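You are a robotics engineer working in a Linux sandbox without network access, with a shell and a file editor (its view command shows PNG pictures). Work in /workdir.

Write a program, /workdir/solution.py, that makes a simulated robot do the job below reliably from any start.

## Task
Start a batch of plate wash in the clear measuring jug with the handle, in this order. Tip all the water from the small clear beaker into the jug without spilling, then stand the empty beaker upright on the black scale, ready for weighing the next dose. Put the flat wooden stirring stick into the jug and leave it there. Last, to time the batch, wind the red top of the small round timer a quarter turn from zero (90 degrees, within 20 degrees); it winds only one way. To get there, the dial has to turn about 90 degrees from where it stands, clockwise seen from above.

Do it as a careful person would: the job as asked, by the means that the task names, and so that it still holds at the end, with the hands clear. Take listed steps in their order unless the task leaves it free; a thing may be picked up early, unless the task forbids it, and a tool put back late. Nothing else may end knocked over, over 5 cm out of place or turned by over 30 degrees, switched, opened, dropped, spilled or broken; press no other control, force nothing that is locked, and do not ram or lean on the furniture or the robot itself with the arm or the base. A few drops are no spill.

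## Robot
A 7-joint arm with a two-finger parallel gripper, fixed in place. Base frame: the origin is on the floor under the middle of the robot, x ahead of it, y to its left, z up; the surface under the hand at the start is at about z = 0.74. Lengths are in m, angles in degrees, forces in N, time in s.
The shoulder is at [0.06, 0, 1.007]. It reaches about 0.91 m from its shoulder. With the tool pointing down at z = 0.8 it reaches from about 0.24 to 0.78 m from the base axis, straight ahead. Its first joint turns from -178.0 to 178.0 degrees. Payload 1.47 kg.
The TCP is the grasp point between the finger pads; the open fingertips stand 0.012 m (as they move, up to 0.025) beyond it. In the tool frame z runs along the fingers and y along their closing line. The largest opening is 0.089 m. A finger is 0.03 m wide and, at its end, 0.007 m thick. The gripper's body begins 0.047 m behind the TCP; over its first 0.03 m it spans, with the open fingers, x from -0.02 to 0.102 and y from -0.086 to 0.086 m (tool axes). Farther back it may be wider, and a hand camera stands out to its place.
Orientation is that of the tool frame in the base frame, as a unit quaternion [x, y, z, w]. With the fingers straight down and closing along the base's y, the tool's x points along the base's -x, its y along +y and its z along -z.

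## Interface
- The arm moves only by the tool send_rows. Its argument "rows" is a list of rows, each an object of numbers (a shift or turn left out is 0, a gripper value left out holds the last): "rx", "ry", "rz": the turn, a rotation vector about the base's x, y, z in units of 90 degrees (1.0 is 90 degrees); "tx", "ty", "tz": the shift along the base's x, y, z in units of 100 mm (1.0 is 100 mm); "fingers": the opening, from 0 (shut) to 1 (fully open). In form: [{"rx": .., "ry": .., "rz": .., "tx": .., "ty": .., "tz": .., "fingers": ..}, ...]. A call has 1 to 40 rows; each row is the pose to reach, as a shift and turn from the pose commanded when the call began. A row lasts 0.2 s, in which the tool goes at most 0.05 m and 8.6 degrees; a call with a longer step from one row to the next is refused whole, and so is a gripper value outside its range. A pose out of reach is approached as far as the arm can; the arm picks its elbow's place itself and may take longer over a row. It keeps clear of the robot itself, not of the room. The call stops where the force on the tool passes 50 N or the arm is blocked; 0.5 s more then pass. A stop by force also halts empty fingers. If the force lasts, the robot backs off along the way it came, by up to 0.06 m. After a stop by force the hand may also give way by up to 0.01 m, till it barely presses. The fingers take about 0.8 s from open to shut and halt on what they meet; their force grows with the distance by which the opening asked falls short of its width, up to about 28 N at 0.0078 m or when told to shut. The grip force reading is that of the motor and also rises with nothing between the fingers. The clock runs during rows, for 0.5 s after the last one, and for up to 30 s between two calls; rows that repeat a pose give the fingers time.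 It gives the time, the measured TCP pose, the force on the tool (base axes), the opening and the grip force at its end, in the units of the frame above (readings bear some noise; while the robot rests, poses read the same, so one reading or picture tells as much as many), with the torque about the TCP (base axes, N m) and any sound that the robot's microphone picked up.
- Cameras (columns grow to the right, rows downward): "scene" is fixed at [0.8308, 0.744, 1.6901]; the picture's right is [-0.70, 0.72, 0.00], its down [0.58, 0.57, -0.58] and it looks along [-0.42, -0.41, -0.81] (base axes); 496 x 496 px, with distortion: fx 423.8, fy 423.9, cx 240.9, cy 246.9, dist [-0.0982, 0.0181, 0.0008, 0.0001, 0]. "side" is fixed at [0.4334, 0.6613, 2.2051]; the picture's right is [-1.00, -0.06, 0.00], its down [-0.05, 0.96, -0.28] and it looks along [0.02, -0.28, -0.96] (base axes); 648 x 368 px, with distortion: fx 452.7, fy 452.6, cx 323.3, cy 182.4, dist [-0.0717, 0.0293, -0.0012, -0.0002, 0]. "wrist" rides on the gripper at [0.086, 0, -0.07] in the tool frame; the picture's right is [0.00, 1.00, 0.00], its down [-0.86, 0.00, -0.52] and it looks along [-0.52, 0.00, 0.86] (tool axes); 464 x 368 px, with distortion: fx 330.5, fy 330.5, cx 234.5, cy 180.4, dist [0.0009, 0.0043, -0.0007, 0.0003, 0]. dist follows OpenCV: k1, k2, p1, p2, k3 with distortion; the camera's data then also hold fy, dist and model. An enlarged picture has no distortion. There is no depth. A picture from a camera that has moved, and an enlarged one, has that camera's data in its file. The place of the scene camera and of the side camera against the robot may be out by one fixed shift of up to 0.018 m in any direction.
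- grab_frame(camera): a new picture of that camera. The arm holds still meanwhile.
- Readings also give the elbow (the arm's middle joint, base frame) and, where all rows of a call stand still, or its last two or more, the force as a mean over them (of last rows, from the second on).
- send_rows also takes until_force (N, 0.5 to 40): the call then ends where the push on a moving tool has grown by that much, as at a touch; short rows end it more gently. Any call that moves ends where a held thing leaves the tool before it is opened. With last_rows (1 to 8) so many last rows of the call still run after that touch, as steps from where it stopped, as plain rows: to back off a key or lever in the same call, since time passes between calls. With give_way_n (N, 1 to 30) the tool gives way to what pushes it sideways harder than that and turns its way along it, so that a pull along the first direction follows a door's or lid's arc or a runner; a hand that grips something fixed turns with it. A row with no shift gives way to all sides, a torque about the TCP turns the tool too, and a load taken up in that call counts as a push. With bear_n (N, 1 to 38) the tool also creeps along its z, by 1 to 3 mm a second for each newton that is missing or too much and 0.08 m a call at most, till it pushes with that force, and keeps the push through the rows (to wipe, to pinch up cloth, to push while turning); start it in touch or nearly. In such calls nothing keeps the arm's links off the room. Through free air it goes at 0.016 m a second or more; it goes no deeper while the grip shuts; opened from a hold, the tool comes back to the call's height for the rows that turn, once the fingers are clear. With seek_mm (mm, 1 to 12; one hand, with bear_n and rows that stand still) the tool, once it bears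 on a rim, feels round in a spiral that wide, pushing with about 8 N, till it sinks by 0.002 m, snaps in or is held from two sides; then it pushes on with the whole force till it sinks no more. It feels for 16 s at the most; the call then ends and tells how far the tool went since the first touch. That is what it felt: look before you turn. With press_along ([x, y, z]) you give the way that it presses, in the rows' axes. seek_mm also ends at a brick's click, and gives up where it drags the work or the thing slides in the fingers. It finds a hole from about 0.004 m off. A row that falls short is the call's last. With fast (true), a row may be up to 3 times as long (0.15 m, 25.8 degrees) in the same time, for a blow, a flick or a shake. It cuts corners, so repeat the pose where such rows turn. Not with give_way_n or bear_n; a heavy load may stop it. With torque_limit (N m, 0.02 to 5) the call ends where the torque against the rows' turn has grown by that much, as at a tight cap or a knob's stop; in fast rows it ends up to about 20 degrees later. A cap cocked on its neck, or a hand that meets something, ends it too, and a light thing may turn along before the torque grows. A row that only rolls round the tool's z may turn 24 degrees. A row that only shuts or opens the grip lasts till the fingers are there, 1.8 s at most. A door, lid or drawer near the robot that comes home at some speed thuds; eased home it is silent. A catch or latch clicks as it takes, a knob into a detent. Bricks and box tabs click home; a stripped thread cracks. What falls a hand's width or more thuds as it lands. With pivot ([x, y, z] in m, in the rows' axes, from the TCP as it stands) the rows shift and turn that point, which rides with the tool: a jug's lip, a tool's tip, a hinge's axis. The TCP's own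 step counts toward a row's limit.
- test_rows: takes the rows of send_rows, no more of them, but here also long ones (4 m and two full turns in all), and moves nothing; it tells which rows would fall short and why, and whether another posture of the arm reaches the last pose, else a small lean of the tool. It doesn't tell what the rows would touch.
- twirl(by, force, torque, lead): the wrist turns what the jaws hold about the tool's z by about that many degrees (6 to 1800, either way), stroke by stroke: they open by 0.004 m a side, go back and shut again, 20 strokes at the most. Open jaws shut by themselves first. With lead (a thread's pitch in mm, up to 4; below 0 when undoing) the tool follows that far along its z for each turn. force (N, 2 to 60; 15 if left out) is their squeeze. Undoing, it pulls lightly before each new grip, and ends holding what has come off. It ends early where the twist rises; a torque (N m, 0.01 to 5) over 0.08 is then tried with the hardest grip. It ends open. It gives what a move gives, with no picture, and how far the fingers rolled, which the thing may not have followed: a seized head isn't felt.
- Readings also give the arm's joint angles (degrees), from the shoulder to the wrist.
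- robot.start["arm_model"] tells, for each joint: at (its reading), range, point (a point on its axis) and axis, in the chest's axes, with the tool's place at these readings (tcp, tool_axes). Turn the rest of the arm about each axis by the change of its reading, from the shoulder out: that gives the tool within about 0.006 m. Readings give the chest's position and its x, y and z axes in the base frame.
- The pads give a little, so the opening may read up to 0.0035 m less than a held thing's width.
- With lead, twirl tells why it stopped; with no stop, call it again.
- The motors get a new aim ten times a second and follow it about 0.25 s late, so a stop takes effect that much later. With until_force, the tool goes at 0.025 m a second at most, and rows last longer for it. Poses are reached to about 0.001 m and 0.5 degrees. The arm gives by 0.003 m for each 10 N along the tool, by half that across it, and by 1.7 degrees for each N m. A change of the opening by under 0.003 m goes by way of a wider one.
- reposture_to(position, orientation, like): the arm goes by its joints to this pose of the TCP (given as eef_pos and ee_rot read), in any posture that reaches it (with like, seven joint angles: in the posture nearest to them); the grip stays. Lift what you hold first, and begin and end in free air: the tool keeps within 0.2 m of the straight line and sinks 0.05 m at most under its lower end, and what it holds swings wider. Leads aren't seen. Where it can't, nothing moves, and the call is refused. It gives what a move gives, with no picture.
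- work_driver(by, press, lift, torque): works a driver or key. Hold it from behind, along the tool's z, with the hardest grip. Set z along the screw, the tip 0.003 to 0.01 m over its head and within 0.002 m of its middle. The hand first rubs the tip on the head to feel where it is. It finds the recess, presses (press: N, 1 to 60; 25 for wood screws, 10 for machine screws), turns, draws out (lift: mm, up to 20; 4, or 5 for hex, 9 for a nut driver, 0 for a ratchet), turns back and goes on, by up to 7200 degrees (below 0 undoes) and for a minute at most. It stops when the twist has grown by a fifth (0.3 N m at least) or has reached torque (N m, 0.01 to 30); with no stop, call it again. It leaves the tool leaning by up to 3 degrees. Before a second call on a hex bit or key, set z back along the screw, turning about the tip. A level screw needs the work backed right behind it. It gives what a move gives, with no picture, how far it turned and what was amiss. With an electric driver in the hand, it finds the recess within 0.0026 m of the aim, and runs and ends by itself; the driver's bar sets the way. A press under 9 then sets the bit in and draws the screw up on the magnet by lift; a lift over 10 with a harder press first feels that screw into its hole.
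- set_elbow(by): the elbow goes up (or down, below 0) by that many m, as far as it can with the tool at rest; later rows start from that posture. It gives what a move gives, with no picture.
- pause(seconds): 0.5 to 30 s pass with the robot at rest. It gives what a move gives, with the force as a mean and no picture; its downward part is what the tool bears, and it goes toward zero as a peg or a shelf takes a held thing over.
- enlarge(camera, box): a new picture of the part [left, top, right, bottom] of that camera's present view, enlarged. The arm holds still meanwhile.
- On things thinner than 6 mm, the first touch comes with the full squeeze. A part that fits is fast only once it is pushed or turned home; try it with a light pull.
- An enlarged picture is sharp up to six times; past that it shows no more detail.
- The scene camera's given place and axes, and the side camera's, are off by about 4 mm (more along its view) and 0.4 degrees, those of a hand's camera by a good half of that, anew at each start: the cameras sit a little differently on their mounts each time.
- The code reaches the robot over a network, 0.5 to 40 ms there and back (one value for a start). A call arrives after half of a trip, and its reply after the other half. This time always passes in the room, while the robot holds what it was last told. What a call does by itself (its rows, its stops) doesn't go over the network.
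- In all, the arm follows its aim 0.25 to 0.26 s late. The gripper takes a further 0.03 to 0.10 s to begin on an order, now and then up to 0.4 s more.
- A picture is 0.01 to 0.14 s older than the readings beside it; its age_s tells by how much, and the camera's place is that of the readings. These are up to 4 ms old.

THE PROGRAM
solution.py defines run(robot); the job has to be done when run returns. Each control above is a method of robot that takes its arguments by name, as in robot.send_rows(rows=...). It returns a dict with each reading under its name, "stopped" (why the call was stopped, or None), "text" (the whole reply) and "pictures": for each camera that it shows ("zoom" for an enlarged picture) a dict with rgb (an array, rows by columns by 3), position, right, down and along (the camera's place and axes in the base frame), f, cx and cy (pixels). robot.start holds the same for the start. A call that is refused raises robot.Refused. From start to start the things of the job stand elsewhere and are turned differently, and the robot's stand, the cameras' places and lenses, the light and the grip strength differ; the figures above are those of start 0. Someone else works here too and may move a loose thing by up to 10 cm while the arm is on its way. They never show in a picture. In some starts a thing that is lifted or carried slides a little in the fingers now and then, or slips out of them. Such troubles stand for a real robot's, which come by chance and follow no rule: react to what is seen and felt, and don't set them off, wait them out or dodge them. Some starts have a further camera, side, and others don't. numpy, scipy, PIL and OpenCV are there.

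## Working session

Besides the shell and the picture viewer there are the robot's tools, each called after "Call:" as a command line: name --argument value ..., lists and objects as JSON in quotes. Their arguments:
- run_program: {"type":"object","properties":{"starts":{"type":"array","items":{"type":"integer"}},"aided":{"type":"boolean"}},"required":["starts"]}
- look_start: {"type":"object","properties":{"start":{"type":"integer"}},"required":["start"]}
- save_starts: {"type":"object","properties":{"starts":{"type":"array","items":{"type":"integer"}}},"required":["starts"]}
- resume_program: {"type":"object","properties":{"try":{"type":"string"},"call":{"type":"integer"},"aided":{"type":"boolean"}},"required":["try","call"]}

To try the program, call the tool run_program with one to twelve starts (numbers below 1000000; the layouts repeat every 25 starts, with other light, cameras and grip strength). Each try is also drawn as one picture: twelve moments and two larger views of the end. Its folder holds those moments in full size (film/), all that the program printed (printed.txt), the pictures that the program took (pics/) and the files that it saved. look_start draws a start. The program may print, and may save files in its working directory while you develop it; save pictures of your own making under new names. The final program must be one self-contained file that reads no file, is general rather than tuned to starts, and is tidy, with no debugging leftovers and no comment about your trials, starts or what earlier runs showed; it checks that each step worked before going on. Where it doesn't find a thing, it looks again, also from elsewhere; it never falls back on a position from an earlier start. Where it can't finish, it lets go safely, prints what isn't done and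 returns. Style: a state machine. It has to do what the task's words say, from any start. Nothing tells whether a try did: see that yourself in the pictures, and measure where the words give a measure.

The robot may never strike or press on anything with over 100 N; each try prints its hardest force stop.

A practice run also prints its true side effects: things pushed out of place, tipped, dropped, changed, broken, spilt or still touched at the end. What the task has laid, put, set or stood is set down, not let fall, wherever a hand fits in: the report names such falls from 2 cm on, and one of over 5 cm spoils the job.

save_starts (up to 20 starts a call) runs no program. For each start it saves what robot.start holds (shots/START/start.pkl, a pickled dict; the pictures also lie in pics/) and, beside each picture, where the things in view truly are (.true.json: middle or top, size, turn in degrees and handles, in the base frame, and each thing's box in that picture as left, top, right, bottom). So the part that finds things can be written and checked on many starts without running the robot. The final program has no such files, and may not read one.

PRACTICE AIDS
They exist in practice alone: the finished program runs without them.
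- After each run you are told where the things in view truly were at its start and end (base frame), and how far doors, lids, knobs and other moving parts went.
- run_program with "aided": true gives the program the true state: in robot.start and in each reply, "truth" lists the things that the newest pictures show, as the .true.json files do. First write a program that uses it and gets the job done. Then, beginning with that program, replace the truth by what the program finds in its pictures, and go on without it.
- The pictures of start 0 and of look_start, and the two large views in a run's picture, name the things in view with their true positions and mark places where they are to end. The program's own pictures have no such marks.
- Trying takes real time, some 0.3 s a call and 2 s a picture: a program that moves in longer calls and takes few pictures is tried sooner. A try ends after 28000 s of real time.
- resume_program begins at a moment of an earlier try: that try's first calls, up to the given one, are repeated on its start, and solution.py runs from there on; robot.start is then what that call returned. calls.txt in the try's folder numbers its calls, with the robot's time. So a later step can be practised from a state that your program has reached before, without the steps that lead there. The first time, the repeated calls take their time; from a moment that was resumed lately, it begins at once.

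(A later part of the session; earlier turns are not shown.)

Call:
run_program --starts '[26,28,30,37,42,46]' --aided true

```text
start 26: the program ran to its end; ended at 305 s after 129 calls; force stops 0; side effects: none; picture: runs/033_start26/film.png
truly, at the start (base frame, m): lab beaker middle [0.505, 0.009, 0.787], turned 111.0 degrees; measuring jug middle [0.722, 0.421, 0.812], turned -8.0 degrees; bench scale pan top [0.768, 0.02, 0.758], turned -90.0 degrees; stirring stick middle [0.493, 0.238, 0.742], turned 27.0 degrees; dial middle [0.744, -0.14, 0.788], turned to 0.0 degrees (shut 0.0, open 355.0)
truly, at the end (base frame, m): lab beaker middle [0.77, 0.022, 0.805], turned -131.0 degrees; measuring jug middle [0.722, 0.421, 0.812], turned -8.0 degrees; bench scale pan top [0.768, 0.02, 0.758], turned -90.0 degrees; stirring stick middle [0.732, 0.437, 0.849], turned 32.0 degrees; dial middle [0.746, -0.141, 0.788], turned to 90.4 degrees (shut 0.0, open 355.0); timer middle [0.746, -0.141, 0.757], turned -83.0 degrees; bench scale tare button middle [0.664, -0.035, 0.759], slid to -0.0 (shut 0.0, open 0.002); plate cleaner cap middle [0.97, -0.23, 0.971], turned -75.0 degrees; bench scale middle [0.75, 0.02, 0.749], turned -90.0 degrees; plate cleaner flip lid middle [0.999, -0.222, 0.994], turned to 125.0 degrees (shut 0.0, open 140.0); plate cleaner bottle middle [0.97, -0.23, 0.858], turned -75.0 degrees
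truly, parts that move: dial turns from 0 (shut) to 355 (open) degrees: 0 at the start, 0 to 91.3 on the way, 90.4 at the end; plate cleaner flip lid turns from 0 (shut) to 140 (open) degrees: 125 at the start, 125 to 125 on the way, 125 at the end; bench scale tare button slides from 0 (shut) to 2 (open) mm: -0 at the start, -0 to -0 on the way, -0 at the end
FAULT high grip
take_beaker: the beaker has slid far down in the fingers
The job is done.

start 28: the program ran to its end; ended at 305 s after 128 calls; force stops 0; side effects: none; picture: runs/033_start28/film.png
truly, at the start (base frame, m): lab beaker middle [0.824, 0.142, 0.787], turned 121.0 degrees; measuring jug middle [0.69, 0.325, 0.812], turned 15.0 degrees; bench scale pan top [0.844, -0.05, 0.758], turned -90.0 degrees; stirring stick middle [0.407, 0.068, 0.742], turned -116.0 degrees; dial middle [0.654, 0.083, 0.788], turned to 0.0 degrees (shut 0.0, open 355.0)
truly, at the end (base frame, m): lab beaker middle [0.844, -0.052, 0.805], turned 135.0 degrees; measuring jug middle [0.69, 0.325, 0.812], turned 15.0 degrees; bench scale pan top [0.844, -0.05, 0.758], turned -90.0 degrees; stirring stick middle [0.686, 0.346, 0.848], turned -111.0 degrees; dial middle [0.656, 0.083, 0.788], turned to 89.0 degrees (shut 0.0, open 355.0); timer middle [0.656, 0.083, 0.757], turned -140.0 degrees; bench scale tare button middle [0.74, -0.105, 0.759], slid to -0.0 (shut 0.0, open 0.002); bench scale middle [0.826, -0.05, 0.749], turned -90.0 degrees
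truly, parts that move: dial turns from 0 (shut) to 355 (open) degrees: 0 at the start, 0 to 89.8 on the way, 89 at the end; bench scale tare button slides from 0 (shut) to 2 (open) mm: -0 at the start, -0 to -0 on the way, -0 at the end; plate cleaner flip lid turns from 0 (shut) to 140 (open) degrees: 125 at the start, 125 to 125 on the way, 125 at the end
FAULT high grip
take_beaker: the beaker has slid far down in the fingers
The job is done.

start 30: the program ran to its end; ended at 316 s after 132 calls; force stops 0; side effects: none; picture: runs/033_start30/film.png
truly, at the start (base frame, m): lab beaker middle [0.43, 0.008, 0.787], turned 98.0 degrees; measuring jug middle [0.603, 0.232, 0.812], turned -73.0 degrees; bench scale pan top [0.62, 0.0, 0.758], turned -90.0 degrees; stirring stick middle [0.408, 0.298, 0.742], turned 63.0 degrees; dial middle [0.373, -0.243, 0.788], turned to 0.0 degrees (shut 0.0, open 355.0)
truly, at the end (base frame, m): lab beaker middle [0.621, -0.003, 0.805], turned 46.0 degrees; measuring jug middle [0.603, 0.232, 0.812], turned -73.0 degrees; bench scale pan top [0.62, 0.0, 0.758], turned -90.0 degrees; stirring stick middle [0.61, 0.271, 0.849], turned 64.0 degrees; dial middle [0.374, -0.244, 0.788], turned to 90.0 degrees (shut 0.0, open 355.0); timer middle [0.374, -0.244, 0.757], turned -50.0 degrees; bench scale tare button middle [0.516, -0.055, 0.759], slid to -0.0 (shut 0.0, open 0.002); bench scale middle [0.602, 0.0, 0.749], turned -90.0 degrees
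truly, parts that move: dial turns from 0 (shut) to 355 (open) degrees: 0 at the start, 0 to 91.3 on the way, 90 at the end; plate cleaner flip lid turns from 0 (shut) to 140 (open) degrees: 125 at the start, 125 to 125 on the way, 125 at the end; bench scale tare button slides from 0 (shut) to 2 (open) mm: -0 at the start, -0 to -0 on the way, -0 at the end
FAULT high grip
take_beaker: the beaker has slid far down in the fingers
The job is done.

start 37: the program ran to its end; ended at 310 s after 128 calls; force stops 0; side effects: none; picture: runs/033_start37/film.png
truly, at the start (base frame, m): lab beaker middle [0.574, 0.157, 0.787], turned 85.0 degrees; measuring jug middle [0.567, 0.607, 0.812], turned -123.0 degrees; bench scale pan top [0.725, 0.302, 0.758], turned -45.0 degrees; stirring stick middle [0.452, 0.154, 0.742], turned 43.0 degrees; dial middle [0.702, 0.075, 0.788], turned to 0.0 degrees (shut 0.0, open 355.0)
truly, at the end (base frame, m): lab beaker middle [0.727, 0.3, 0.805], turned 135.0 degrees; measuring jug middle [0.567, 0.607, 0.812], turned -123.0 degrees; bench scale pan top [0.725, 0.302, 0.758], turned -45.0 degrees; stirring stick middle [0.592, 0.644, 0.847], turned 48.0 degrees; dial middle [0.705, 0.074, 0.788], turned to 89.7 degrees (shut 0.0, open 355.0); timer middle [0.705, 0.074, 0.757], turned 2.0 degrees; bench scale tare button middle [0.691, 0.189, 0.759], slid to -0.0 (shut 0.0, open 0.002); bench scale middle [0.713, 0.289, 0.749], turned -45.0 degrees; plate cleaner cap middle [1.045, 0.268, 0.971], turned -30.0 degrees; plate cleaner flip lid middle [1.06, 0.293, 0.994], turned to 125.0 degrees (shut 0.0, open 140.0); plate cleaner bottle middle [1.045, 0.268, 0.858], turned -30.0 degrees
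truly, parts that move: dial turns from 0 (shut) to 355 (open) degrees: 0 at the start, 0 to 90.3 on the way, 89.7 at the end; bench scale tare button slides from 0 (shut) to 2 (open) mm: -0 at the start, -0 to -0 on the way, -0 at the end; plate cleaner flip lid turns from 0 (shut) to 140 (open) degrees: 125 at the start, 125 to 125 on the way, 125 at the end
FAULT high grip
take_beaker: the beaker has slid far down in the fingers
The job is done.

start 42: the program ran to its end; ended at 315 s after 154 calls; force stops 0; side effects: something was spilt; picture: runs/033_start42/film.png
truly, at the start (base frame, m): lab beaker middle [0.58, 0.3, 0.787], turned 59.0 degrees; measuring jug middle [0.496, 0.697, 0.812], turned 172.0 degrees; bench scale pan top [0.746, 0.463, 0.758], turned -45.0 degrees; stirring stick middle [0.236, 0.393, 0.742], turned 117.0 degrees; dial middle [0.827, 0.287, 0.788], turned to 0.0 degrees (shut 0.0, open 355.0)
truly, at the end (base frame, m): lab beaker middle [0.75, 0.46, 0.805], turned 156.0 degrees; measuring jug middle [0.496, 0.697, 0.812], turned 172.0 degrees; bench scale pan top [0.746, 0.463, 0.758], turned -45.0 degrees; stirring stick middle [0.498, 0.719, 0.848], turned 115.0 degrees; dial middle [0.833, 0.288, 0.788], turned to 102.7 degrees (shut 0.0, open 355.0); bench scale tare button middle [0.711, 0.351, 0.759], slid to -0.0 (shut 0.0, open 0.002); timer middle [0.833, 0.288, 0.757], turned 28.0 degrees; bench scale middle [0.733, 0.451, 0.749], turned -45.0 degrees; plate cleaner cap middle [1.065, 0.43, 0.971], turned -30.0 degrees; plate cleaner flip lid middle [1.08, 0.455, 0.994], turned to 125.0 degrees (shut 0.0, open 140.0); plate cleaner bottle middle [1.065, 0.43, 0.858], turned -30.0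 degrees
truly, parts that move: dial turns from 0 (shut) to 355 (open) degrees: 0 at the start, 0 to 103.6 on the way, 102.7 at the end; bench scale tare button slides from 0 (shut) to 2 (open) mm: -0 at the start, -0 to -0 on the way, -0 at the end; plate cleaner flip lid turns from 0 (shut) to 140 (open) degrees: 125 at the start, 125 to 125 on the way, 125 at the end
FAULT high grip
MOVED 30 lab beaker [0.58, 0.299, 0.787] [0.587, 0.289, 0.787] 58.0 60.0 0
take_beaker: a move ended early (stopped in row 11: the held thing left the tool; the commanded pose is now the measured one)
The job is done.

start 46: the program ran to its end; ended at 355 s after 156 calls; force stops 0; side effects: none; picture: runs/033_start46/film.png
truly, at the start (base frame, m): lab beaker middle [0.44, 0.059, 0.787], turned 47.0 degrees; measuring jug middle [0.787, 0.435, 0.812], turned -9.0 degrees; bench scale pan top [0.829, 0.0, 0.758], turned -90.0 degrees; stirring stick middle [0.421, 0.233, 0.742], turned -56.0 degrees; dial middle [0.592, -0.295, 0.788], turned to 0.0 degrees (shut 0.0, open 355.0)
truly, at the end (base frame, m): lab beaker middle [0.831, -0.001, 0.805], turned 127.0 degrees; measuring jug middle [0.787, 0.435, 0.812], turned -9.0 degrees; bench scale pan top [0.829, 0.0, 0.758], turned -90.0 degrees; stirring stick middle [0.795, 0.423, 0.857], turned 149.0 degrees; dial middle [0.594, -0.297, 0.788], turned to 88.4 degrees (shut 0.0, open 355.0); timer middle [0.594, -0.297, 0.757], turned 167.0 degrees; bench scale tare button middle [0.725, -0.055, 0.759], slid to -0.0 (shut 0.0, open 0.002); large printing plate middle [0.856, -0.525, 0.74], turned -90.0 degrees; bench scale middle [0.811, 0.0, 0.749], turned -90.0 degrees; plate cleaner cap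 middle [1.031, -0.25, 0.971], turned -75.0 degrees
truly, parts that move: dial turns from 0 (shut) to 355 (open) degrees: 0 at the start, 0 to 89 on the way, 88.4 at the end; bench scale tare button slides from 0 (shut) to 2 (open) mm: -0 at the start, -0 to -0 on the way, -0 at the end; plate cleaner flip lid turns from 0 (shut) to 140 (open) degrees: 125 at the start, 125 to 125 on the way, 125 at the end
FAULT high grip
take_beaker: the beaker has slid far down in the fingers
MOVED 99 stirring stick [0.421, 0.233, 0.742] [0.429, 0.154, 0.742] -56.0 -56.0 0
take_stick: the stick is not seen where it was
The job is done.
```

```bash
cd /workdir && sed -n '/STATE take_beaker/,/STATE stand/p' runs/033_start42/log.txt | grep -v "search\|track" | cut -c1-190 | sed -n 4,50p; sed -n '/STATE wind/,$p' runs/033_start42/log.txt | cut -c1-190
```

```text
     > take_beaker/find beaker/spot beaker [0, -3, 0] 1 0.2s
     > take_beaker/take_beaker cost 0.95 3.3s
   23 repos 51.0 [0.5599, 0.335, 0.9998] [0.2, 0.0, -0.4] [0.01, -0.01, 0.0] 0.0888 0.1 [54, 42, -1, 67, -53, 100, 118] likeerr 1  
   25 send_ 57.0 [0.5596, 0.3359, 0.8689] [-0.6, -0.7, 0.3] [0.0, 0.0, 0.01] 0.0888 0.0 [54, 50, -1, 72, -52, 91, 129]   
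   27 send_ 59.7 [0.5775, 0.3064, 0.8372] [-0.9, 1.0, -0.3] [0.02, 0.0, 0.02] 0.0888 0.1 [51, 51, -2, 77, -54, 85, 131]   
EVENT FAULT high grip
   29 send_ 61.6 [0.5775, 0.3067, 0.8375] [-0.11, 0.19, 0.15] [0.0, 0.01, -0.03] 0.0711 28.0 [51, 51, -2, 77, -54, 85, 131]   
   30 send_ 64.2 [0.578, 0.3067, 0.9647] [0.3, 0.1, 1.2] [0.1, 0.06, -0.02] 0.0 19.7 [52, 40, -3, 75, -53, 92, 122]  stopped in row 11: the held thing left the tool; the commanded pose is no
EVENT MOVED 30 lab beaker [0.58, 0.299, 0.787] [0.587, 0.289, 0.787] 58.0 60.0 0
EVENT take_beaker: a move ended early (stopped in row 11: the held thing left the tool; the commanded pose is now the measured one)
STATE recover
   31 pause 66.7 [0.5777, 0.3061, 0.9624] [0.0, 0.03, 0.11] [-0.02, 0.02, 0.01] 0.0 20.5 [52, 40, -3, 75, -53, 92, 122]   
   32 send_ 68.0 [0.5776, 0.3062, 0.9981] [0.6, -0.1, 0.1] [0.01, 0.01, 0.02] 0.0 20.2 [53, 38, -3, 73, -53, 95, 118]   
   33 send_ 69.1 [0.5776, 0.3062, 0.998] [0.07, -0.03, 0.19] [-0.01, -0.03, 0.0] 0.028 0.1 [53, 38, -3, 73, -53, 95, 118]   
   34 send_ 71.2 [0.5553, 0.3435, 1.0428] [-1.0, -1.7, -0.3] [-0.01, 0.0, 0.0] 0.028 0.1 [57, 42, -3, 61, -52, 103, 113]   
   35 send_ 72.4 [0.5554, 0.3434, 1.0428] [0.02, 0.5, 0.05] [0.02, 0.03, -0.03] 0.028 0.0 [57, 42, -3, 61, -52, 103, 113]   
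   36 send_ 73.7 [0.5554, 0.3434, 1.0428] [-0.09, 0.02, -0.12] [-0.02, 0.0, 0.0] 0.0886 0.0 [57, 42, -3, 61, -52, 103, 113]   
STATE take_beaker
   37 repos 76.7 [0.5441, 0.2785, 1.0678] [-0.9, -0.2, -0.6] [0.01, 0.02, 0.02] 0.0886 0.1 [31, -5, -1, 116, 0, 41, 0] likeerr 1  
     > take_beaker/find beaker/spot beaker [0, -3, 0] 0 0.2s
     > take_beaker/take_beaker cost 0.96 3.6s
   39 repos 83.6 [0.5682, 0.3248, 0.9997] [-0.6, 0.5, 0.2] [0.02, -0.03, 0.02] 0.0886 0.0 [54, 42, -2, 66, -52, 99, 118] likeerr 2  
   41 send_ 89.7 [0.5693, 0.3241, 0.8678] [-0.1, 1.1, -0.2] [0.02, 0.02, -0.02] 0.0886 0.0 [53, 50, -2, 72, -52, 90, 129]   
   43 send_ 93.2 [0.5834, 0.2952, 0.8084] [-0.3, -0.1, 0.5] [-0.03, -0.01, -0.02] 0.0886 0.2 [50, 54, -3, 77, -53, 83, 133]   
   45 send_ 95.2 [0.5833, 0.2951, 0.8083] [-0.12, 0.06, 0.04] [0.01, -0.01, -0.02] 0.0705 27.7 [50, 54, -3, 77, -53, 83, 133]   
   46 send_ 98.5 [0.583, 0.2943, 0.9914] [0.9, -0.6, -2.4] [0.01, 0.0, 0.04] 0.0705 27.4 [51, 38, -2, 73, -53, 95, 119]   
     > take_beaker/beaker_grip change [-2.  2. -0.] [ 0. -0.  0.] err [ 1. -2. -0.] tilt 0/0 5.2s
STATE pour
     > pour/pour cost 0.79 0.4s
   48 send_ 108.2 [0.4537, 0.7114, 0.9883] [0.0, -0.2, -2.4] [-0.01, -0.02, -0.01] 0.0697 26.0 [61, 47, 10, 66, -77, 40, 89]   
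     > pour/has_moved jug (False, '[-1, 0, 0] -1') 1.0s
     > pour/beaker_grip change [ 7.  0. -2.] [-0.  3.  0.] err [-1. -1.  4.] tilt 3/1 2.8s
   51 send_ 115.1 [0.4528, 0.7189, 0.9721] [-0.5, 0.4, -1.9] [-0.07, -0.02, 0.0] 0.0692 25.0 [40, 51, 33, 67, -50, 25, 80]   
     > pour/has_moved jug (False, '[-1, 0, 0] -1') 1.1s
     > pour/beaker_grip change [-0. -3.  4.] [-0.  0. -0.] err [-0.  2.  3.] tilt 40/41 2.7s
   54 send_ 124.0 [0.4647, 0.7096, 0.9464] [0.9, 0.0, -1.5] [-0.06, -0.03, -0.02] 0.0692 24.2 [21, 67, 59, 72, -32, 14, 67]   
   55 send_ 129.2 [0.4855, 0.6966, 0.947] [-0.4, -0.3, -0.3] [-0.03, -0.03, 0.02] 0.0677 27.1 [12, 91, 86, 71, -20, 18, 53]   
   56 pause 131.7 [0.4853, 0.6966, 0.9468] [-0.17, 0.16, -0.98] [-0.03, -0.04, 0.0] 0.0677 27.6 [12, 91, 86, 71, -20, 18, 53]   
   57 pause 134.2 [0.4853, 0.6966, 0.9469] [0.06, 0.11, -0.92] [-0.01, -0.07, -0.01] 0.0677 26.9 [12, 91, 86, 71, -20, 18, 53]   
   58 send_ 138.9 [0.4619, 0.7108, 0.9908] [-1.2, -0.1, -0.7] [0.04, 0.01, 0.01] 0.0677 27.0 [59, 48, 13, 62, -72, 41, 82]   
STATE stand
STATE wind
   120 repos 260.9 [0.7439, 0.2526, 1.0561] [-0.1, -0.4, 0.5] [0.0, 0.02, -0.04] 0.089 0.1 [20, 24, 0, 86, 0, 31, 0] likeerr 1  
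        search s 0.55 seen 1.00 q 0.80 d 0 | s -0.15 seen 1.00 q 0.10 d 158
     > wind/find timer/spot timer [1, -1, 0] 0 0.1s
     > wind/wind cost 2.11 0.8s
   122 repos 263.9 [0.7475, 0.2327, 1.0196] [-0.1, 0.7, -0.5] [0.03, 0.01, 0.02] 0.089 0.0 [-21, 39, 44, 82, 24, 40, -72] likeerr 2  
     > wind/close_in timer/track timer s 0.57 seen 1.00 q 0.82 [0, -1, 0] 0 0.0s
   124 send_ 272.1 [0.8129, 0.2557, 0.8442] [-0.2, 0.2, 0.9] [0.0, -0.03, -0.01] 0.089 0.0 [-9, 66, 38, 61, 18, 35, -78]   
     > wind/close_in timer/track timer s 0.60 seen 1.00 q 0.85 [0, -1, 0] 0 0.0s
   126 send_ 274.7 [0.8238, 0.2801, 0.8019] [-0.6, -0.4, 0.4] [-0.01, 0.02, -0.02] 0.089 0.1 [-3, 75, 37, 50, 16, 36, -78]   
     > wind/close_in timer/track timer s 0.48 seen 0.81 q 0.84 [0, 0, 0] 0 0.0s
   128 send_ 276.4 [0.8239, 0.2799, 0.8024] [-0.1, 0.06, 0.05] [0.01, 0.02, 0.01] 0.0621 27.6 [-3, 75, 37, 50, 16, 36, -78]   
     > wind/timer_band 0.0 0.0s
   130 send_ 277.8 [0.8257, 0.2802, 0.8024] [-3.19, -0.6, 8.25] [0.07, 0.19, 0.01] 0.0621 28.0 [-3, 76, 37, 48, 16, 36, -78]   
   131 send_ 281.5 [0.8222, 0.2908, 0.8034] [3.2, -0.2, 14.4] [-0.04, -0.2, -0.01] 0.0621 28.1 [54, 91, -73, 48, 38, 38, 56]   
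     > wind/timer_band 89.4 0.0s
   133 send_ 283.1 [0.8222, 0.2909, 0.8035] [-0.07, 0.02, -0.24] [0.02, 0.0, 0.01] 0.0891 0.1 [54, 91, -73, 49, 38, 38, 56]   
   134 send_ 285.2 [0.7846, 0.3035, 0.8404] [-0.1, -0.2, -0.7] [0.0, 0.0, 0.01] 0.0891 0.1 [65, 84, -72, 64, 38, 37, 52]   
   135 send_ 287.3 [0.7232, 0.2789, 0.9998] [-0.1, 0.1, 0.0] [0.01, 0.02, 0.0] 0.0891 0.0 [81, 67, -82, 84, 37, 41, 40]   
   136 send_ 288.0 [0.7234, 0.2789, 0.9994] [-0.06, -0.34, 0.08] [0.01, 0.03, -0.01] 0.0891 0.1 [81, 67, -82, 84, 37, 42, 40]   
STATE wind
   137 repos 289.7 [0.7411, 0.2065, 0.8851] [-0.5, 0.1, -0.2] [0.02, 0.02, 0.01] 0.0891 0.1 [50, 45, -40, 85, 16, 36, 21] likeerr 2  
   138 repos 291.2 [0.7421, 0.2548, 1.0559] [-0.5, 0.2, 0.0] [-0.01, 0.02, 0.03] 0.0891 0.1 [20, 24, 0, 86, 0, 31, 0] likeerr 0  
        search s 0.54 seen 1.00 q 0.79 d 3 | s -0.15 seen 1.00 q 0.10 d 158
     > wind/find timer/spot timer [0, -1, 0] 0 0.1s
     > wind/wind cost 0.94 0.5s
   140 repos 293.0 [0.7453, 0.2518, 1.0193] [0.0, 0.3, -0.2] [-0.01, 0.0, -0.01] 0.0891 0.0 [18, 30, 1, 78, 8, 42, -15] likeerr 1  
     > wind/close_in timer/track timer s 0.57 seen 1.00 q 0.82 [1, -1, 0] 0 0.1s
   142 send_ 300.9 [0.8148, 0.2765, 0.8529] [-0.1, 0.1, -0.1] [0.01, 0.04, -0.03] 0.0891 0.1 [18, 58, 2, 59, 7, 33, -16]   
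     > wind/close_in timer/track timer s 0.55 seen 1.00 q 0.80 [0, 0, 0] 0 0.1s
   144 send_ 303.8 [0.8293, 0.2869, 0.8035] [0.5, -1.0, 1.0] [-0.03, 0.0, -0.01] 0.0891 0.1 [19, 69, 2, 48, 7, 34, -15]   
     > wind/close_in timer/track timer s 0.47 seen 0.82 q 0.83 [0, 0, 0] 0 0.1s
   146 send_ 305.7 [0.8292, 0.287, 0.8034] [-0.13, 0.05, 0.36] [-0.01, -0.03, 0.03] 0.0619 27.3 [19, 69, 2, 48, 7, 34, -15]   
     > wind/timer_band 87.0 0.0s
   148 send_ 307.1 [0.8309, 0.2871, 0.8034] [-3.06, -0.66, 7.79] [-0.05, 0.18, -0.03] 0.0619 27.7 [19, 69, 2, 47, 7, 34, -15]   
   149 send_ 308.6 [0.8318, 0.2878, 0.8036] [-1.8, -0.2, 12.6] [-0.03, 0.11, 0.01] 0.0619 28.1 [26, 70, -10, 48, 6, 33, 10]   
     > wind/timer_band 103.6 0.0s
   151 send_ 310.2 [0.8316, 0.2876, 0.8036] [0.1, -0.1, -0.07] [-0.01, -0.02, -0.02] 0.0888 0.1 [26, 69, -10, 48, 6, 33, 10]   
   152 send_ 312.3 [0.8045, 0.2816, 0.8526] [-0.2, 0.0, -0.8] [-0.03, 0.01, -0.02] 0.0888 0.1 [28, 56, -11, 64, 5, 31, 10]   
   153 send_ 314.4 [0.7388, 0.2556, 0.9996] [0.3, -0.5, -0.7] [0.02, -0.03, 0.03] 0.0888 0.1 [32, 30, -14, 82, 2, 38, 10]   
   154 send_ 315.1 [0.7391, 0.2557, 0.9999] [-0.2, 0.35, 0.02] [0.01, -0.02, 0.05] 0.0888 0.1 [32, 31, -14, 82, 2, 38, 10]   
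EVENT The job is done.
wound 91.748342981673
```

View /workdir/runs/033_start42/film.png

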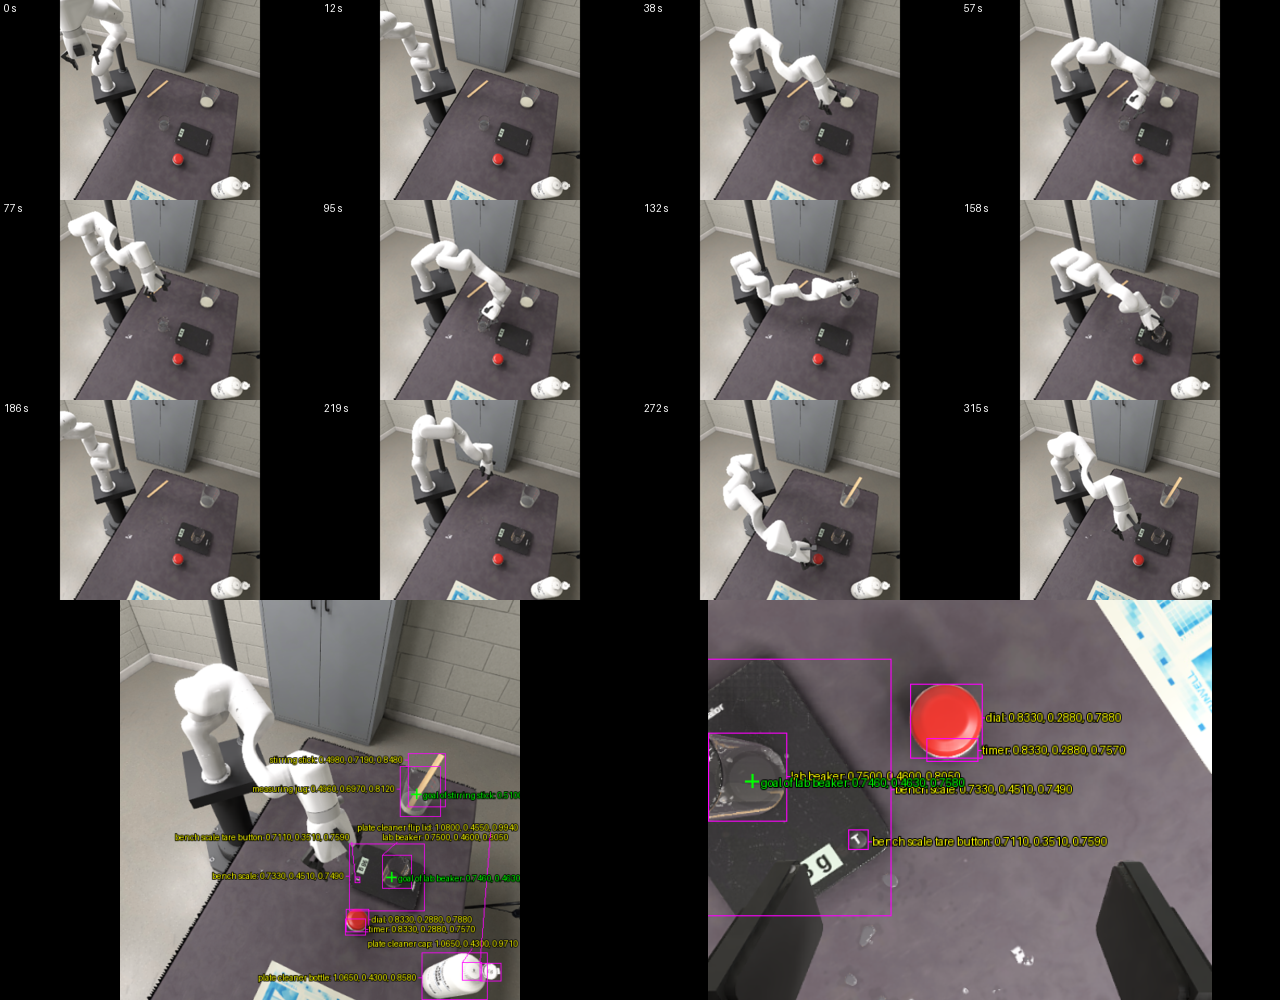

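```bash
cd /workdir && ls runs | tail -8 && ls runs/033_start42 && cat src/00_head.py && cat src/50_job.py
```

```text
032_start22
032_start8
033_start26
033_start28
033_start30
033_start37
033_start42
033_start46
calls.txt
extra.pkl
film
film.png
log.txt
pics
printed.txt
shots.pkl
solution.py
"""Start a batch of plate wash: pour the beaker into the jug, stand it on the scale, put the stick
into the jug and wind the timer a quarter turn.

Poses are 4 x 4 matrices in the base frame; lengths are in m and angles in degrees. Most helpers
take whole stacks of poses, so that many ways of doing a step can be rated at once.
"""
from collections import Counter
from dataclasses import dataclass, replace

import cv2
import numpy as np
from scipy import fft, ndimage
from scipy.spatial.transform import Rotation

X, Y, Z = np.eye(3)

# The robot.
FULL_OPENING = 0.089
PAD_HALF_WIDTH = 0.016
SHOULDER = np.array([0.06, 0.0, 1.007])
MAST = (-0.10, 0.18, 0.035, 2.0)            # x, y, radius, top
COLUMN = (0.06, 0.0, 0.065, 1.06)

# The things of the job. Heights count from the table.
TABLE = 0.74
BEAKER_RADIUS, BEAKER_HEIGHT = 0.0355, 0.095
JUG_RADIUS, JUG_HEIGHT = 0.06, 0.145
SCALE_HEIGHT = 0.018
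SCALE_SIDES = (-0.127, 0.093, 0.084)        # front, back and half width, from the pan's middle
STICK_LENGTH, STICK_WIDTH, STICK_THICKNESS = 0.25, 0.022, 0.005
TIMER_RADIUS, TIMER_BASE, TIMER_HEIGHT = 0.031, 0.034, 0.062


# ---------------------------------------------------------------- geometry

def heading(angle):
    angle = np.radians(angle)
    return np.stack([np.cos(angle), np.sin(angle), np.zeros_like(angle)], -1)


def bearing(point):
    """Direction of a point as seen from the shoulder."""
    return np.degrees(np.arctan2(point[..., 1] - SHOULDER[1], point[..., 0] - SHOULDER[0]))


def wrap(angle):
    return (angle + 180) % 360 - 180


def norm(vector):
    return np.linalg.norm(vector, axis=-1)


def shift(vector):
    vector = np.asarray(vector, float)
    pose = np.tile(np.eye(4), vector.shape[:-1] + (1, 1))
    pose[..., :3, 3] = vector
    return pose


def turn(axis, angle=1.0):
    vector = np.asarray(axis, float) * np.radians(angle)[..., None]
    pose = shift(np.zeros_like(vector))
    matrices = Rotation.from_rotvec(vector.reshape(-1, 3)).as_matrix()
    pose[..., :3, :3] = matrices.reshape(vector.shape + (3,))
    return pose


def place(pose):
    return pose[..., :3, 3]


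def apply(pose, points):
    return points @ np.swapaxes(pose[..., :3, :3], -1, -2) + pose[..., None, :3, 3]


def inverse(pose):
    return np.linalg.inv(pose)


def turn_between(a, b):
    """Rotation vector, about the base's axes, that takes pose a's orientation to pose b's."""
    matrices = b[..., :3, :3] @ np.swapaxes(a[..., :3, :3], -1, -2)
    vectors = Rotation.from_matrix(matrices.reshape(-1, 3, 3)).as_rotvec(degrees=True)
    return vectors.reshape(matrices.shape[:-1])


def blend(a, b, share):
    share = np.asarray(share)[..., None]
    pose = turn(turn_between(a, b) * share) @ a
    pose[..., :3, 3] = place(a) + (place(b) - place(a)) * share
    return pose


def line(a, b, steps):
    """Poses on the straight way from a to b, without a."""
    return blend(a[..., None, :, :], b[..., None, :, :], np.linspace(0, 1, steps + 1)[1:])


def about_shoulder(angle):
    return shift(SHOULDER) @ turn(Z, angle) @ shift(-SHOULDER)


def sweep(a, b, steps):
    """Like line, but round the robot's column."""
    start, end = np.broadcast_arrays(bearing(place(a)), bearing(place(b)))
    radial = line(about_shoulder(-start) @ a, about_shoulder(-end) @ b, steps)
    return about_shoulder(np.linspace(start, end, steps + 1, axis=-1)[..., 1:]) @ radial


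def chain(*paths):
    stack = np.broadcast_shapes(*(path.shape[:-3] for path in paths))
    return np.concatenate([np.broadcast_to(p, stack + p.shape[-3:]) for p in paths], -3)


def pointing(azimuth, pitch):
    """The tool pointing towards an azimuth and down by a pitch, with its camera on top."""
    level = np.eye(4)
    level[:3, :3] = np.column_stack([Z, -Y, X])
    return turn(Z, azimuth) @ turn(Y, pitch) @ level


def combinations(*ranges):
    return [axis.ravel().astype(float) for axis in np.meshgrid(*ranges, indexing="ij")]


def excess(value, free, limit):
    """Cost of a value: 0 up to free, 1 at limit and infinite beyond it."""
    share = np.maximum((value - free) / (limit - free), 0)
    return np.where(share <= 1, share ** 2, np.inf)


@dataclass
class Thing:
    """Where a thing stands: the middle of its foot and the direction of its own x axis."""
    foot: np.ndarray
    yaw: float = 0.0

    @property
    def pose(self):
        return shift(self.foot) @ turn(Z, self.yaw)



# ---------------------------------------------------------------- the job

STEPS = {"pour": "tipping the water into the jug", "stand": "standing the beaker on the scale",
         "stick": "putting the stick into the jug", "wind": "winding the timer"}
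ATTEMPTS = 7                                # at each state
SEARCHES = 2                                # of the whole table, for each thing
SEARCH_RINGS = [(0.64, (80, 45, 10, -25)), (0.72, (-70, -40, -10, 25, 60, 95)), (0.42, (100, 55, 10, -35))]
EMPTY_BEAKER_WEIGHT = 1.0
WIND_ANGLE = 92
TIMER_PRESS = {"bear_n": 12, "press_along": [0, 0, -1]}     # keeps the timer's base from turning along


@dataclass
class Hold:
    """What the hand holds, where that stood, and the tool's pose in its frame."""
    name: str
    width: float
    balls: np.ndarray
    source: np.ndarray
    grip: np.ndarray
    troubles: int = 0

    def carried(self, poses):
        """The tool's poses, raised as far as the thing needs to pass over the jug."""
        balls = moved_balls(poses @ inverse(self.grip), self.balls)
        rise = CARRY_HEIGHT - (balls[..., 2] - balls[..., 3]).min(-1, keepdims=True)
        return shift(np.maximum(rise, 0) * Z) @ poses


def planned(plan, what):
    if plan is None:
        raise Trouble(f"there is no safe way to {what}")
    return plan


class Job:
    """A state machine: each state does a step, checks it and returns the next state."""

    def __init__(self, robot):
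        self.robot = robot
        self.things = {}
        self.hand = Hand(robot)
        self.sight = Sight(robot, self.hand, self.things)
        self.planner = Planner(self.hand.kinematics, self.things)
        self.done = set()
        self.overview = []
        self.misses = Counter()
        self.hold = None
        self.spout = 0.0
        self.wound = 0.0

    def run(self):
        state, visits = self.survey, Counter()
        while state:
            visits[state] += 1
            if state != self.recover and (visits[state] > ATTEMPTS or SEARCHES in self.misses.values()):
                state = self.give_up
            try:
                state = state()
            except (Trouble, self.robot.Refused) as trouble:
                print(f"{state.__name__}: {trouble}")
                state = {self.recover: self.give_up, self.give_up: None}.get(state, self.recover)
        missing = [words for step, words in STEPS.items() if step not in self.done]
        print("Not done: " + "; ".join(missing) if missing else "The job is done.")

    def resume(self):
        """The state in which the job goes on from where it stands."""
        if "scale" not in self.things:
            return self.survey
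        if "stand" not in self.done:
            return self.take_beaker if not self.hold else self.stand if "pour" in self.done else self.pour
        if "stick" not in self.done:
            return self.put_stick if self.hold else self.check_stick
        return None if "wind" in self.done else self.wind

    # Looking for things.

    def look_at(self, point, distance, avoid=None):
        """Takes the hand camera to look at a point; tells whether the arm could."""
        plan = self.planner.view(point, distance, self.hand.joints, avoid)
        return plan is not None and self.hand.travel(plan.joints, self.planner.posts())

    def look_round(self, radius, bearings):
        points = SHOULDER + radius * heading(np.array(bearings)) + (TABLE - SHOULDER[2]) * Z
        shots = [self.sight.grab("wrist") for point in points if self.look_at(point, 0.6)]
        if not shots:
            raise Trouble("the arm cannot look round")
        self.sight.align_hand_camera(shots)
        self.overview = [self.sight.hand_picture(data) for data in shots]

    def guesses(self, name):
        """Places at which to look for a thing: where it was, then whatever new views suggest."""
        if name in self.things:
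            yield from [self.things[name].foot] * 2
        for views in [None] * bool(self.overview) + SEARCH_RINGS:
            if views:
                self.look_round(*views)
            fixed = [self.sight.fixed_picture(camera) for camera in self.sight.fixed]
            yield from self.sight.candidates(name, self.overview, fixed)
            for picture in fixed:
                yield from self.sight.candidates(name, [picture], [])[:2]

    def find(self, name):
        """Looks at a thing from above and notes where it is."""
        looked = []
        for point in self.guesses(name):
            for _ in range(3):
                avoid = next((pose for spot, pose in looked[::-1] if norm(spot - point) < 0.03), None)
                if not self.look_at(point + 0.05 * Z, 0.38, avoid):
                    break
                looked.append((point, self.hand.pose))
                thing = self.sight.spot(name, point)
                if thing is None:
                    break
                before, point = point, self.sight.footing(name, thing.foot)
                if abs(point[2] - thing.foot[2]) < 0.001 and norm(point - before) < 0.05:
                    self.things[name] = thing
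                    return thing
        self.misses[name] += 1
        raise Trouble(f"the {name} was not found")

    # Handling things.

    def close_in(self, name, plan, short=0.0):
        """Brings the open fingers round a thing, looking on the way whether it is still there."""
        hand, before = self.hand, self.things[name]

        def look():
            match = self.sight.track(name, self.sight.hand_picture())
            if match.quality < SHAPES[name].quality or match.seen < 0.1:
                raise Trouble(f"the {name} is not seen where it was")
            now = match.thing if name == "stick" else Thing(place(match.pose), before.yaw)
            if norm(now.foot - self.things[name].foot) > IN_PLACE or abs(wrap(now.yaw - before.yaw)) > 6:
                self.things[name] = now
                raise Trouble(f"the {name} has moved")
            return now

        if not hand.travel(plan.joints, self.planner.posts()):
            raise Trouble(f"the arm found no way to the {name}")
        for goal, force in ((plan.poses["near"], 8), (shift(short * Z) @ plan.poses["grasp"], 4)):
            self.things[name] = look()
            hand.go(self.things[name].pose @ inverse(before.pose) @ goal, until_force=force)
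        look()

    def grip(self, name, width):
        self.hand.fingers(0)
        if not self.hand.holds(width):
            raise Trouble(f"the fingers closed to {self.hand.opening:.3f} m, which is not the {name}")

    def is_holding(self):
        return self.hold is not None and self.hand.holds(self.hold.width)

    def check_hold(self):
        if not self.is_holding():
            raise Trouble(f"the {self.hold.name} is no longer in the fingers")

    def lift(self):
        self.hand.go(self.hold.carried(self.hand.aim), speed=0.08)

    def allow_for_sliding(self, path, slide=0.018):
        """Measures the beaker in the fingers, and shifts the hand's path so that the beaker keeps to its own."""
        self.check_hold()
        before, self.hold.grip = self.hold.grip, self.sight.beaker_grip(self.hold.grip, self.spout, slide)
        return path @ inverse(before) @ self.hold.grip

    def let_go(self, play=0.028, height=CLEAR_HEIGHT):
        """Opens the fingers if they are shut, backs away from what they were at and lifts the hand."""
        hand = self.hand
        if hand.is_shut():
            hand.fingers(min(hand.opening + play, FULL_OPENING))
        self.hold = None
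        away = backed(hand.aim, 0.05, 0.02)
        hand.follow(away[None], speed=0.06)
        hand.follow(raised(hand.aim, max(height, hand.aim[2, 3]))[None])
        hand.fingers(FULL_OPENING)

    # The states.

    def survey(self):
        self.hand.fingers(FULL_OPENING)
        for name in ("timer", "jug", "scale"):
            self.find(name)
        self.sight.align_fixed_cameras()
        return self.take_beaker

    def take_beaker(self):
        hand = self.hand
        self.find("beaker")
        self.close_in("beaker", planned(self.planner.take_beaker("pour" not in self.done), "grip the beaker"))
        self.grip("beaker", 2 * BEAKER_RADIUS)
        beaker = self.things["beaker"]
        azimuth = np.degrees(np.arctan2(hand.pose[1, 2], hand.pose[0, 2]))
        rim = shift(beaker.foot + BEAKER_HEIGHT * Z) @ turn(Z, azimuth)
        self.hold = Hold("beaker", 2 * BEAKER_RADIUS, beaker_balls(), rim, inverse(rim) @ hand.pose)
        self.spout = wrap(beaker.yaw + 180 - azimuth)
        self.lift()
        self.allow_for_sliding(hand.aim, slide=0.06)
        if -self.hold.grip[2, 3] < BEAKER_GRIP_DEPTH / 2:
            print("take_beaker: the beaker has slid far down in the fingers")
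            return self.put_back
        return self.resume()

    def pour(self):
        hand = self.hand
        self.check_hold()
        path = planned(self.planner.pour(hand.joints, hand.aim, self.hold.grip, self.spout), "pour").poses["pour"]
        hand.go(sweep(hand.aim, path[0], 16))
        if self.sight.has_moved("jug"):
            return self.pour
        path = self.allow_for_sliding(path)
        try:
            hand.go(path[TILTS <= DRY_TILT], speed=0.06, spin=20)
            if self.sight.has_moved("jug"):
                return self.pour
            path = self.allow_for_sliding(path)
            hand.go(path[TILTS >= DRY_TILT], spin=9)
            weights = [hand.weight(), hand.weight()]
            while weights[-2] - weights[-1] > 0.2:
                weights.append(hand.weight())
            self.check_hold()
            if min(weights) > EMPTY_BEAKER_WEIGHT + 0.4:
                raise Trouble(f"the beaker still weighs {min(weights):.1f} N")
            self.done.add("pour")
            self.sight.shapes["jug"] = FILLED_JUG
        finally:
            if self.is_holding():
                hand.retrace(path)
        return self.stand

    def stand(self):
        hand = self.hand
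        self.allow_for_sliding(hand.aim)
        poses = planned(self.planner.stand(hand.joints, hand.aim, self.hold.grip), "reach the scale").poses
        hand.go(sweep(hand.aim, poses["above"], 16))
        if self.sight.has_moved("scale"):
            return self.stand
        low, down = self.allow_for_sliding(np.array([poses["low"], poses["down"]]))
        hand.go(low, speed=0.1)
        if self.sight.has_moved("scale"):
            raise Trouble("the scale has moved")
        down = self.allow_for_sliding(down)
        hand.go(shift(0.025 * Z) @ down, speed=0.06)
        if not hand.lower(0.06, 2) or hand.pose[2, 3] > down[2, 3] + 0.016:
            raise Trouble("the beaker did not touch down where the scale should be")
        self.check_hold()
        foot = place(hand.pose @ inverse(self.hold.grip)) - BEAKER_HEIGHT * Z
        self.things["beaker"] = Thing(self.sight.footing("beaker", foot))
        self.let_go()
        return self.check_beaker

    def check_beaker(self):
        scale, beaker = self.find("scale"), self.find("beaker")
        if norm((beaker.foot - scale.foot)[:2]) > 0.035:
            raise Trouble("the beaker is not in the middle of the scale's pan")
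        self.done.add("stand")
        return self.check_stick

    def take_stick(self):
        hand = self.hand
        self.find("stick")
        plan = planned(self.planner.take_stick(), "grip the stick")
        hand.fingers(STICK_OPENING)
        self.close_in("stick", plan, short=0.008)
        hand.lower(0.016, 3)
        hand.go(hand.aim @ shift((finger_reach(STICK_OPENING) - finger_reach(STICK_WIDTH)) * Z))
        self.grip("stick", STICK_WIDTH)
        stick = Thing(self.things["stick"].foot, self.things["stick"].yaw + plan.poses["end"])
        hand.follow(rocked(hand.aim, stick.yaw, np.linspace(0, plan.poses["rock"], 5)), spin=25)
        self.hold = Hold("stick", STICK_WIDTH, stick_balls(), stick.pose, inverse(stick.pose) @ hand.pose)
        self.lift()
        return self.put_stick

    def put_stick(self):
        hand = self.hand
        self.check_hold()
        poses = planned(self.planner.lean(hand.joints, hand.aim, self.hold.grip), "reach into the jug").poses
        hand.go(poses["carry"], speed=0.12)
        if self.sight.has_moved("jug"):
            return self.put_stick
        hand.go(poses["inside"], until_force=2)
        if self.sight.has_moved("jug"):
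            raise Trouble("the jug has moved")
        touched = not hand.follow((shift(0.012 * Z) @ poses["down"])[None], until_force=2) or hand.lower(0.035, 1.5)
        self.check_hold()
        if not touched or hand.pose[2, 3] > poses["down"][2, 3] + 0.025:
            raise Trouble("the stick did not touch down where the jug's floor should be")
        self.things["leaning stick"] = Thing(self.things["jug"].foot, poses["azimuth"])
        self.let_go(0.028 if abs(np.sin(np.radians(poses["roll"]))) < 0.6 else 0.053, TABLE + 0.32)
        return self.check_stick

    def check_stick(self):
        jug = self.find("jug")
        for _ in range(2):
            stick = self.sight.leaning_stick()
            if stick:
                self.things.pop("stick", None)
                self.things["leaning stick"] = stick
                self.done.add("stick")
                return self.wind
            self.look_at(jug.foot + 0.05 * Z, 0.38, self.hand.pose)
        self.things.pop("leaning stick", None)
        return self.take_stick

    def wind(self):
        hand = self.hand
        self.find("timer")
        plan = planned(self.planner.wind(WIND_ANGLE - self.wound), "grip the timer")
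        self.close_in("timer", plan)
        self.grip("timer", 2 * TIMER_RADIUS)
        timer, start = self.things["timer"], hand.pose
        marks = self.sight.timer_band(timer)
        hand.note(self.robot.send_rows(rows=[{}] * 4, **TIMER_PRESS))
        if hand.reply["contact_force"][2] < TIMER_PRESS["bear_n"] / 3:
            raise Trouble("the fingers do not press the timer to the table")
        turns = turn(Z, -np.linspace(0, plan.poses["stroke"], 16))
        hand.follow(shift(timer.foot) @ turns @ shift(-timer.foot) @ hand.aim, spin=35, **TIMER_PRESS)
        self.wound -= turn_between(start, hand.pose)[2] + band_slip(marks, self.sight.timer_band(timer))
        self.let_go()
        if abs(self.wound - WIND_ANGLE) < 12:
            self.done.add("wind")
        return self.wind if self.wound < WIND_ANGLE - 12 else None

    def recover(self):
        """After any trouble: gets the hand, and what it still holds, up into free air."""
        hand = self.hand
        if self.is_holding():
            self.lift()
            self.hold.troubles += 1
            return self.put_back if self.hold.troubles > 1 else self.resume()
        if self.hold:
            below = self.sight.footing(self.hold.name, place(hand.pose @ inverse(self.hold.grip)))
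            self.things[self.hold.name], self.overview = Thing(below), []
            hand.weight()
            hand.follow(raised(hand.aim, max(CLEAR_HEIGHT, hand.aim[2, 3]))[None])
        self.let_go()
        return self.resume()

    def put_back(self):
        """Sets the held thing down where it came from, so that it can be gripped anew."""
        hand, down = self.hand, self.hold.source @ self.hold.grip
        hand.follow(self.hold.carried(sweep(hand.aim, shift((CARRY_HEIGHT - TABLE) * Z) @ down, 16)))
        if not hand.lower(hand.aim[2, 3] - TABLE, 2):
            raise Trouble(f"there is nothing to set the {self.hold.name} on")
        self.let_go()
        return self.resume()

    def give_up(self):
        if self.is_holding():
            self.put_back()
        else:
            self.let_go()


def run(robot):
    Job(robot).run()
```

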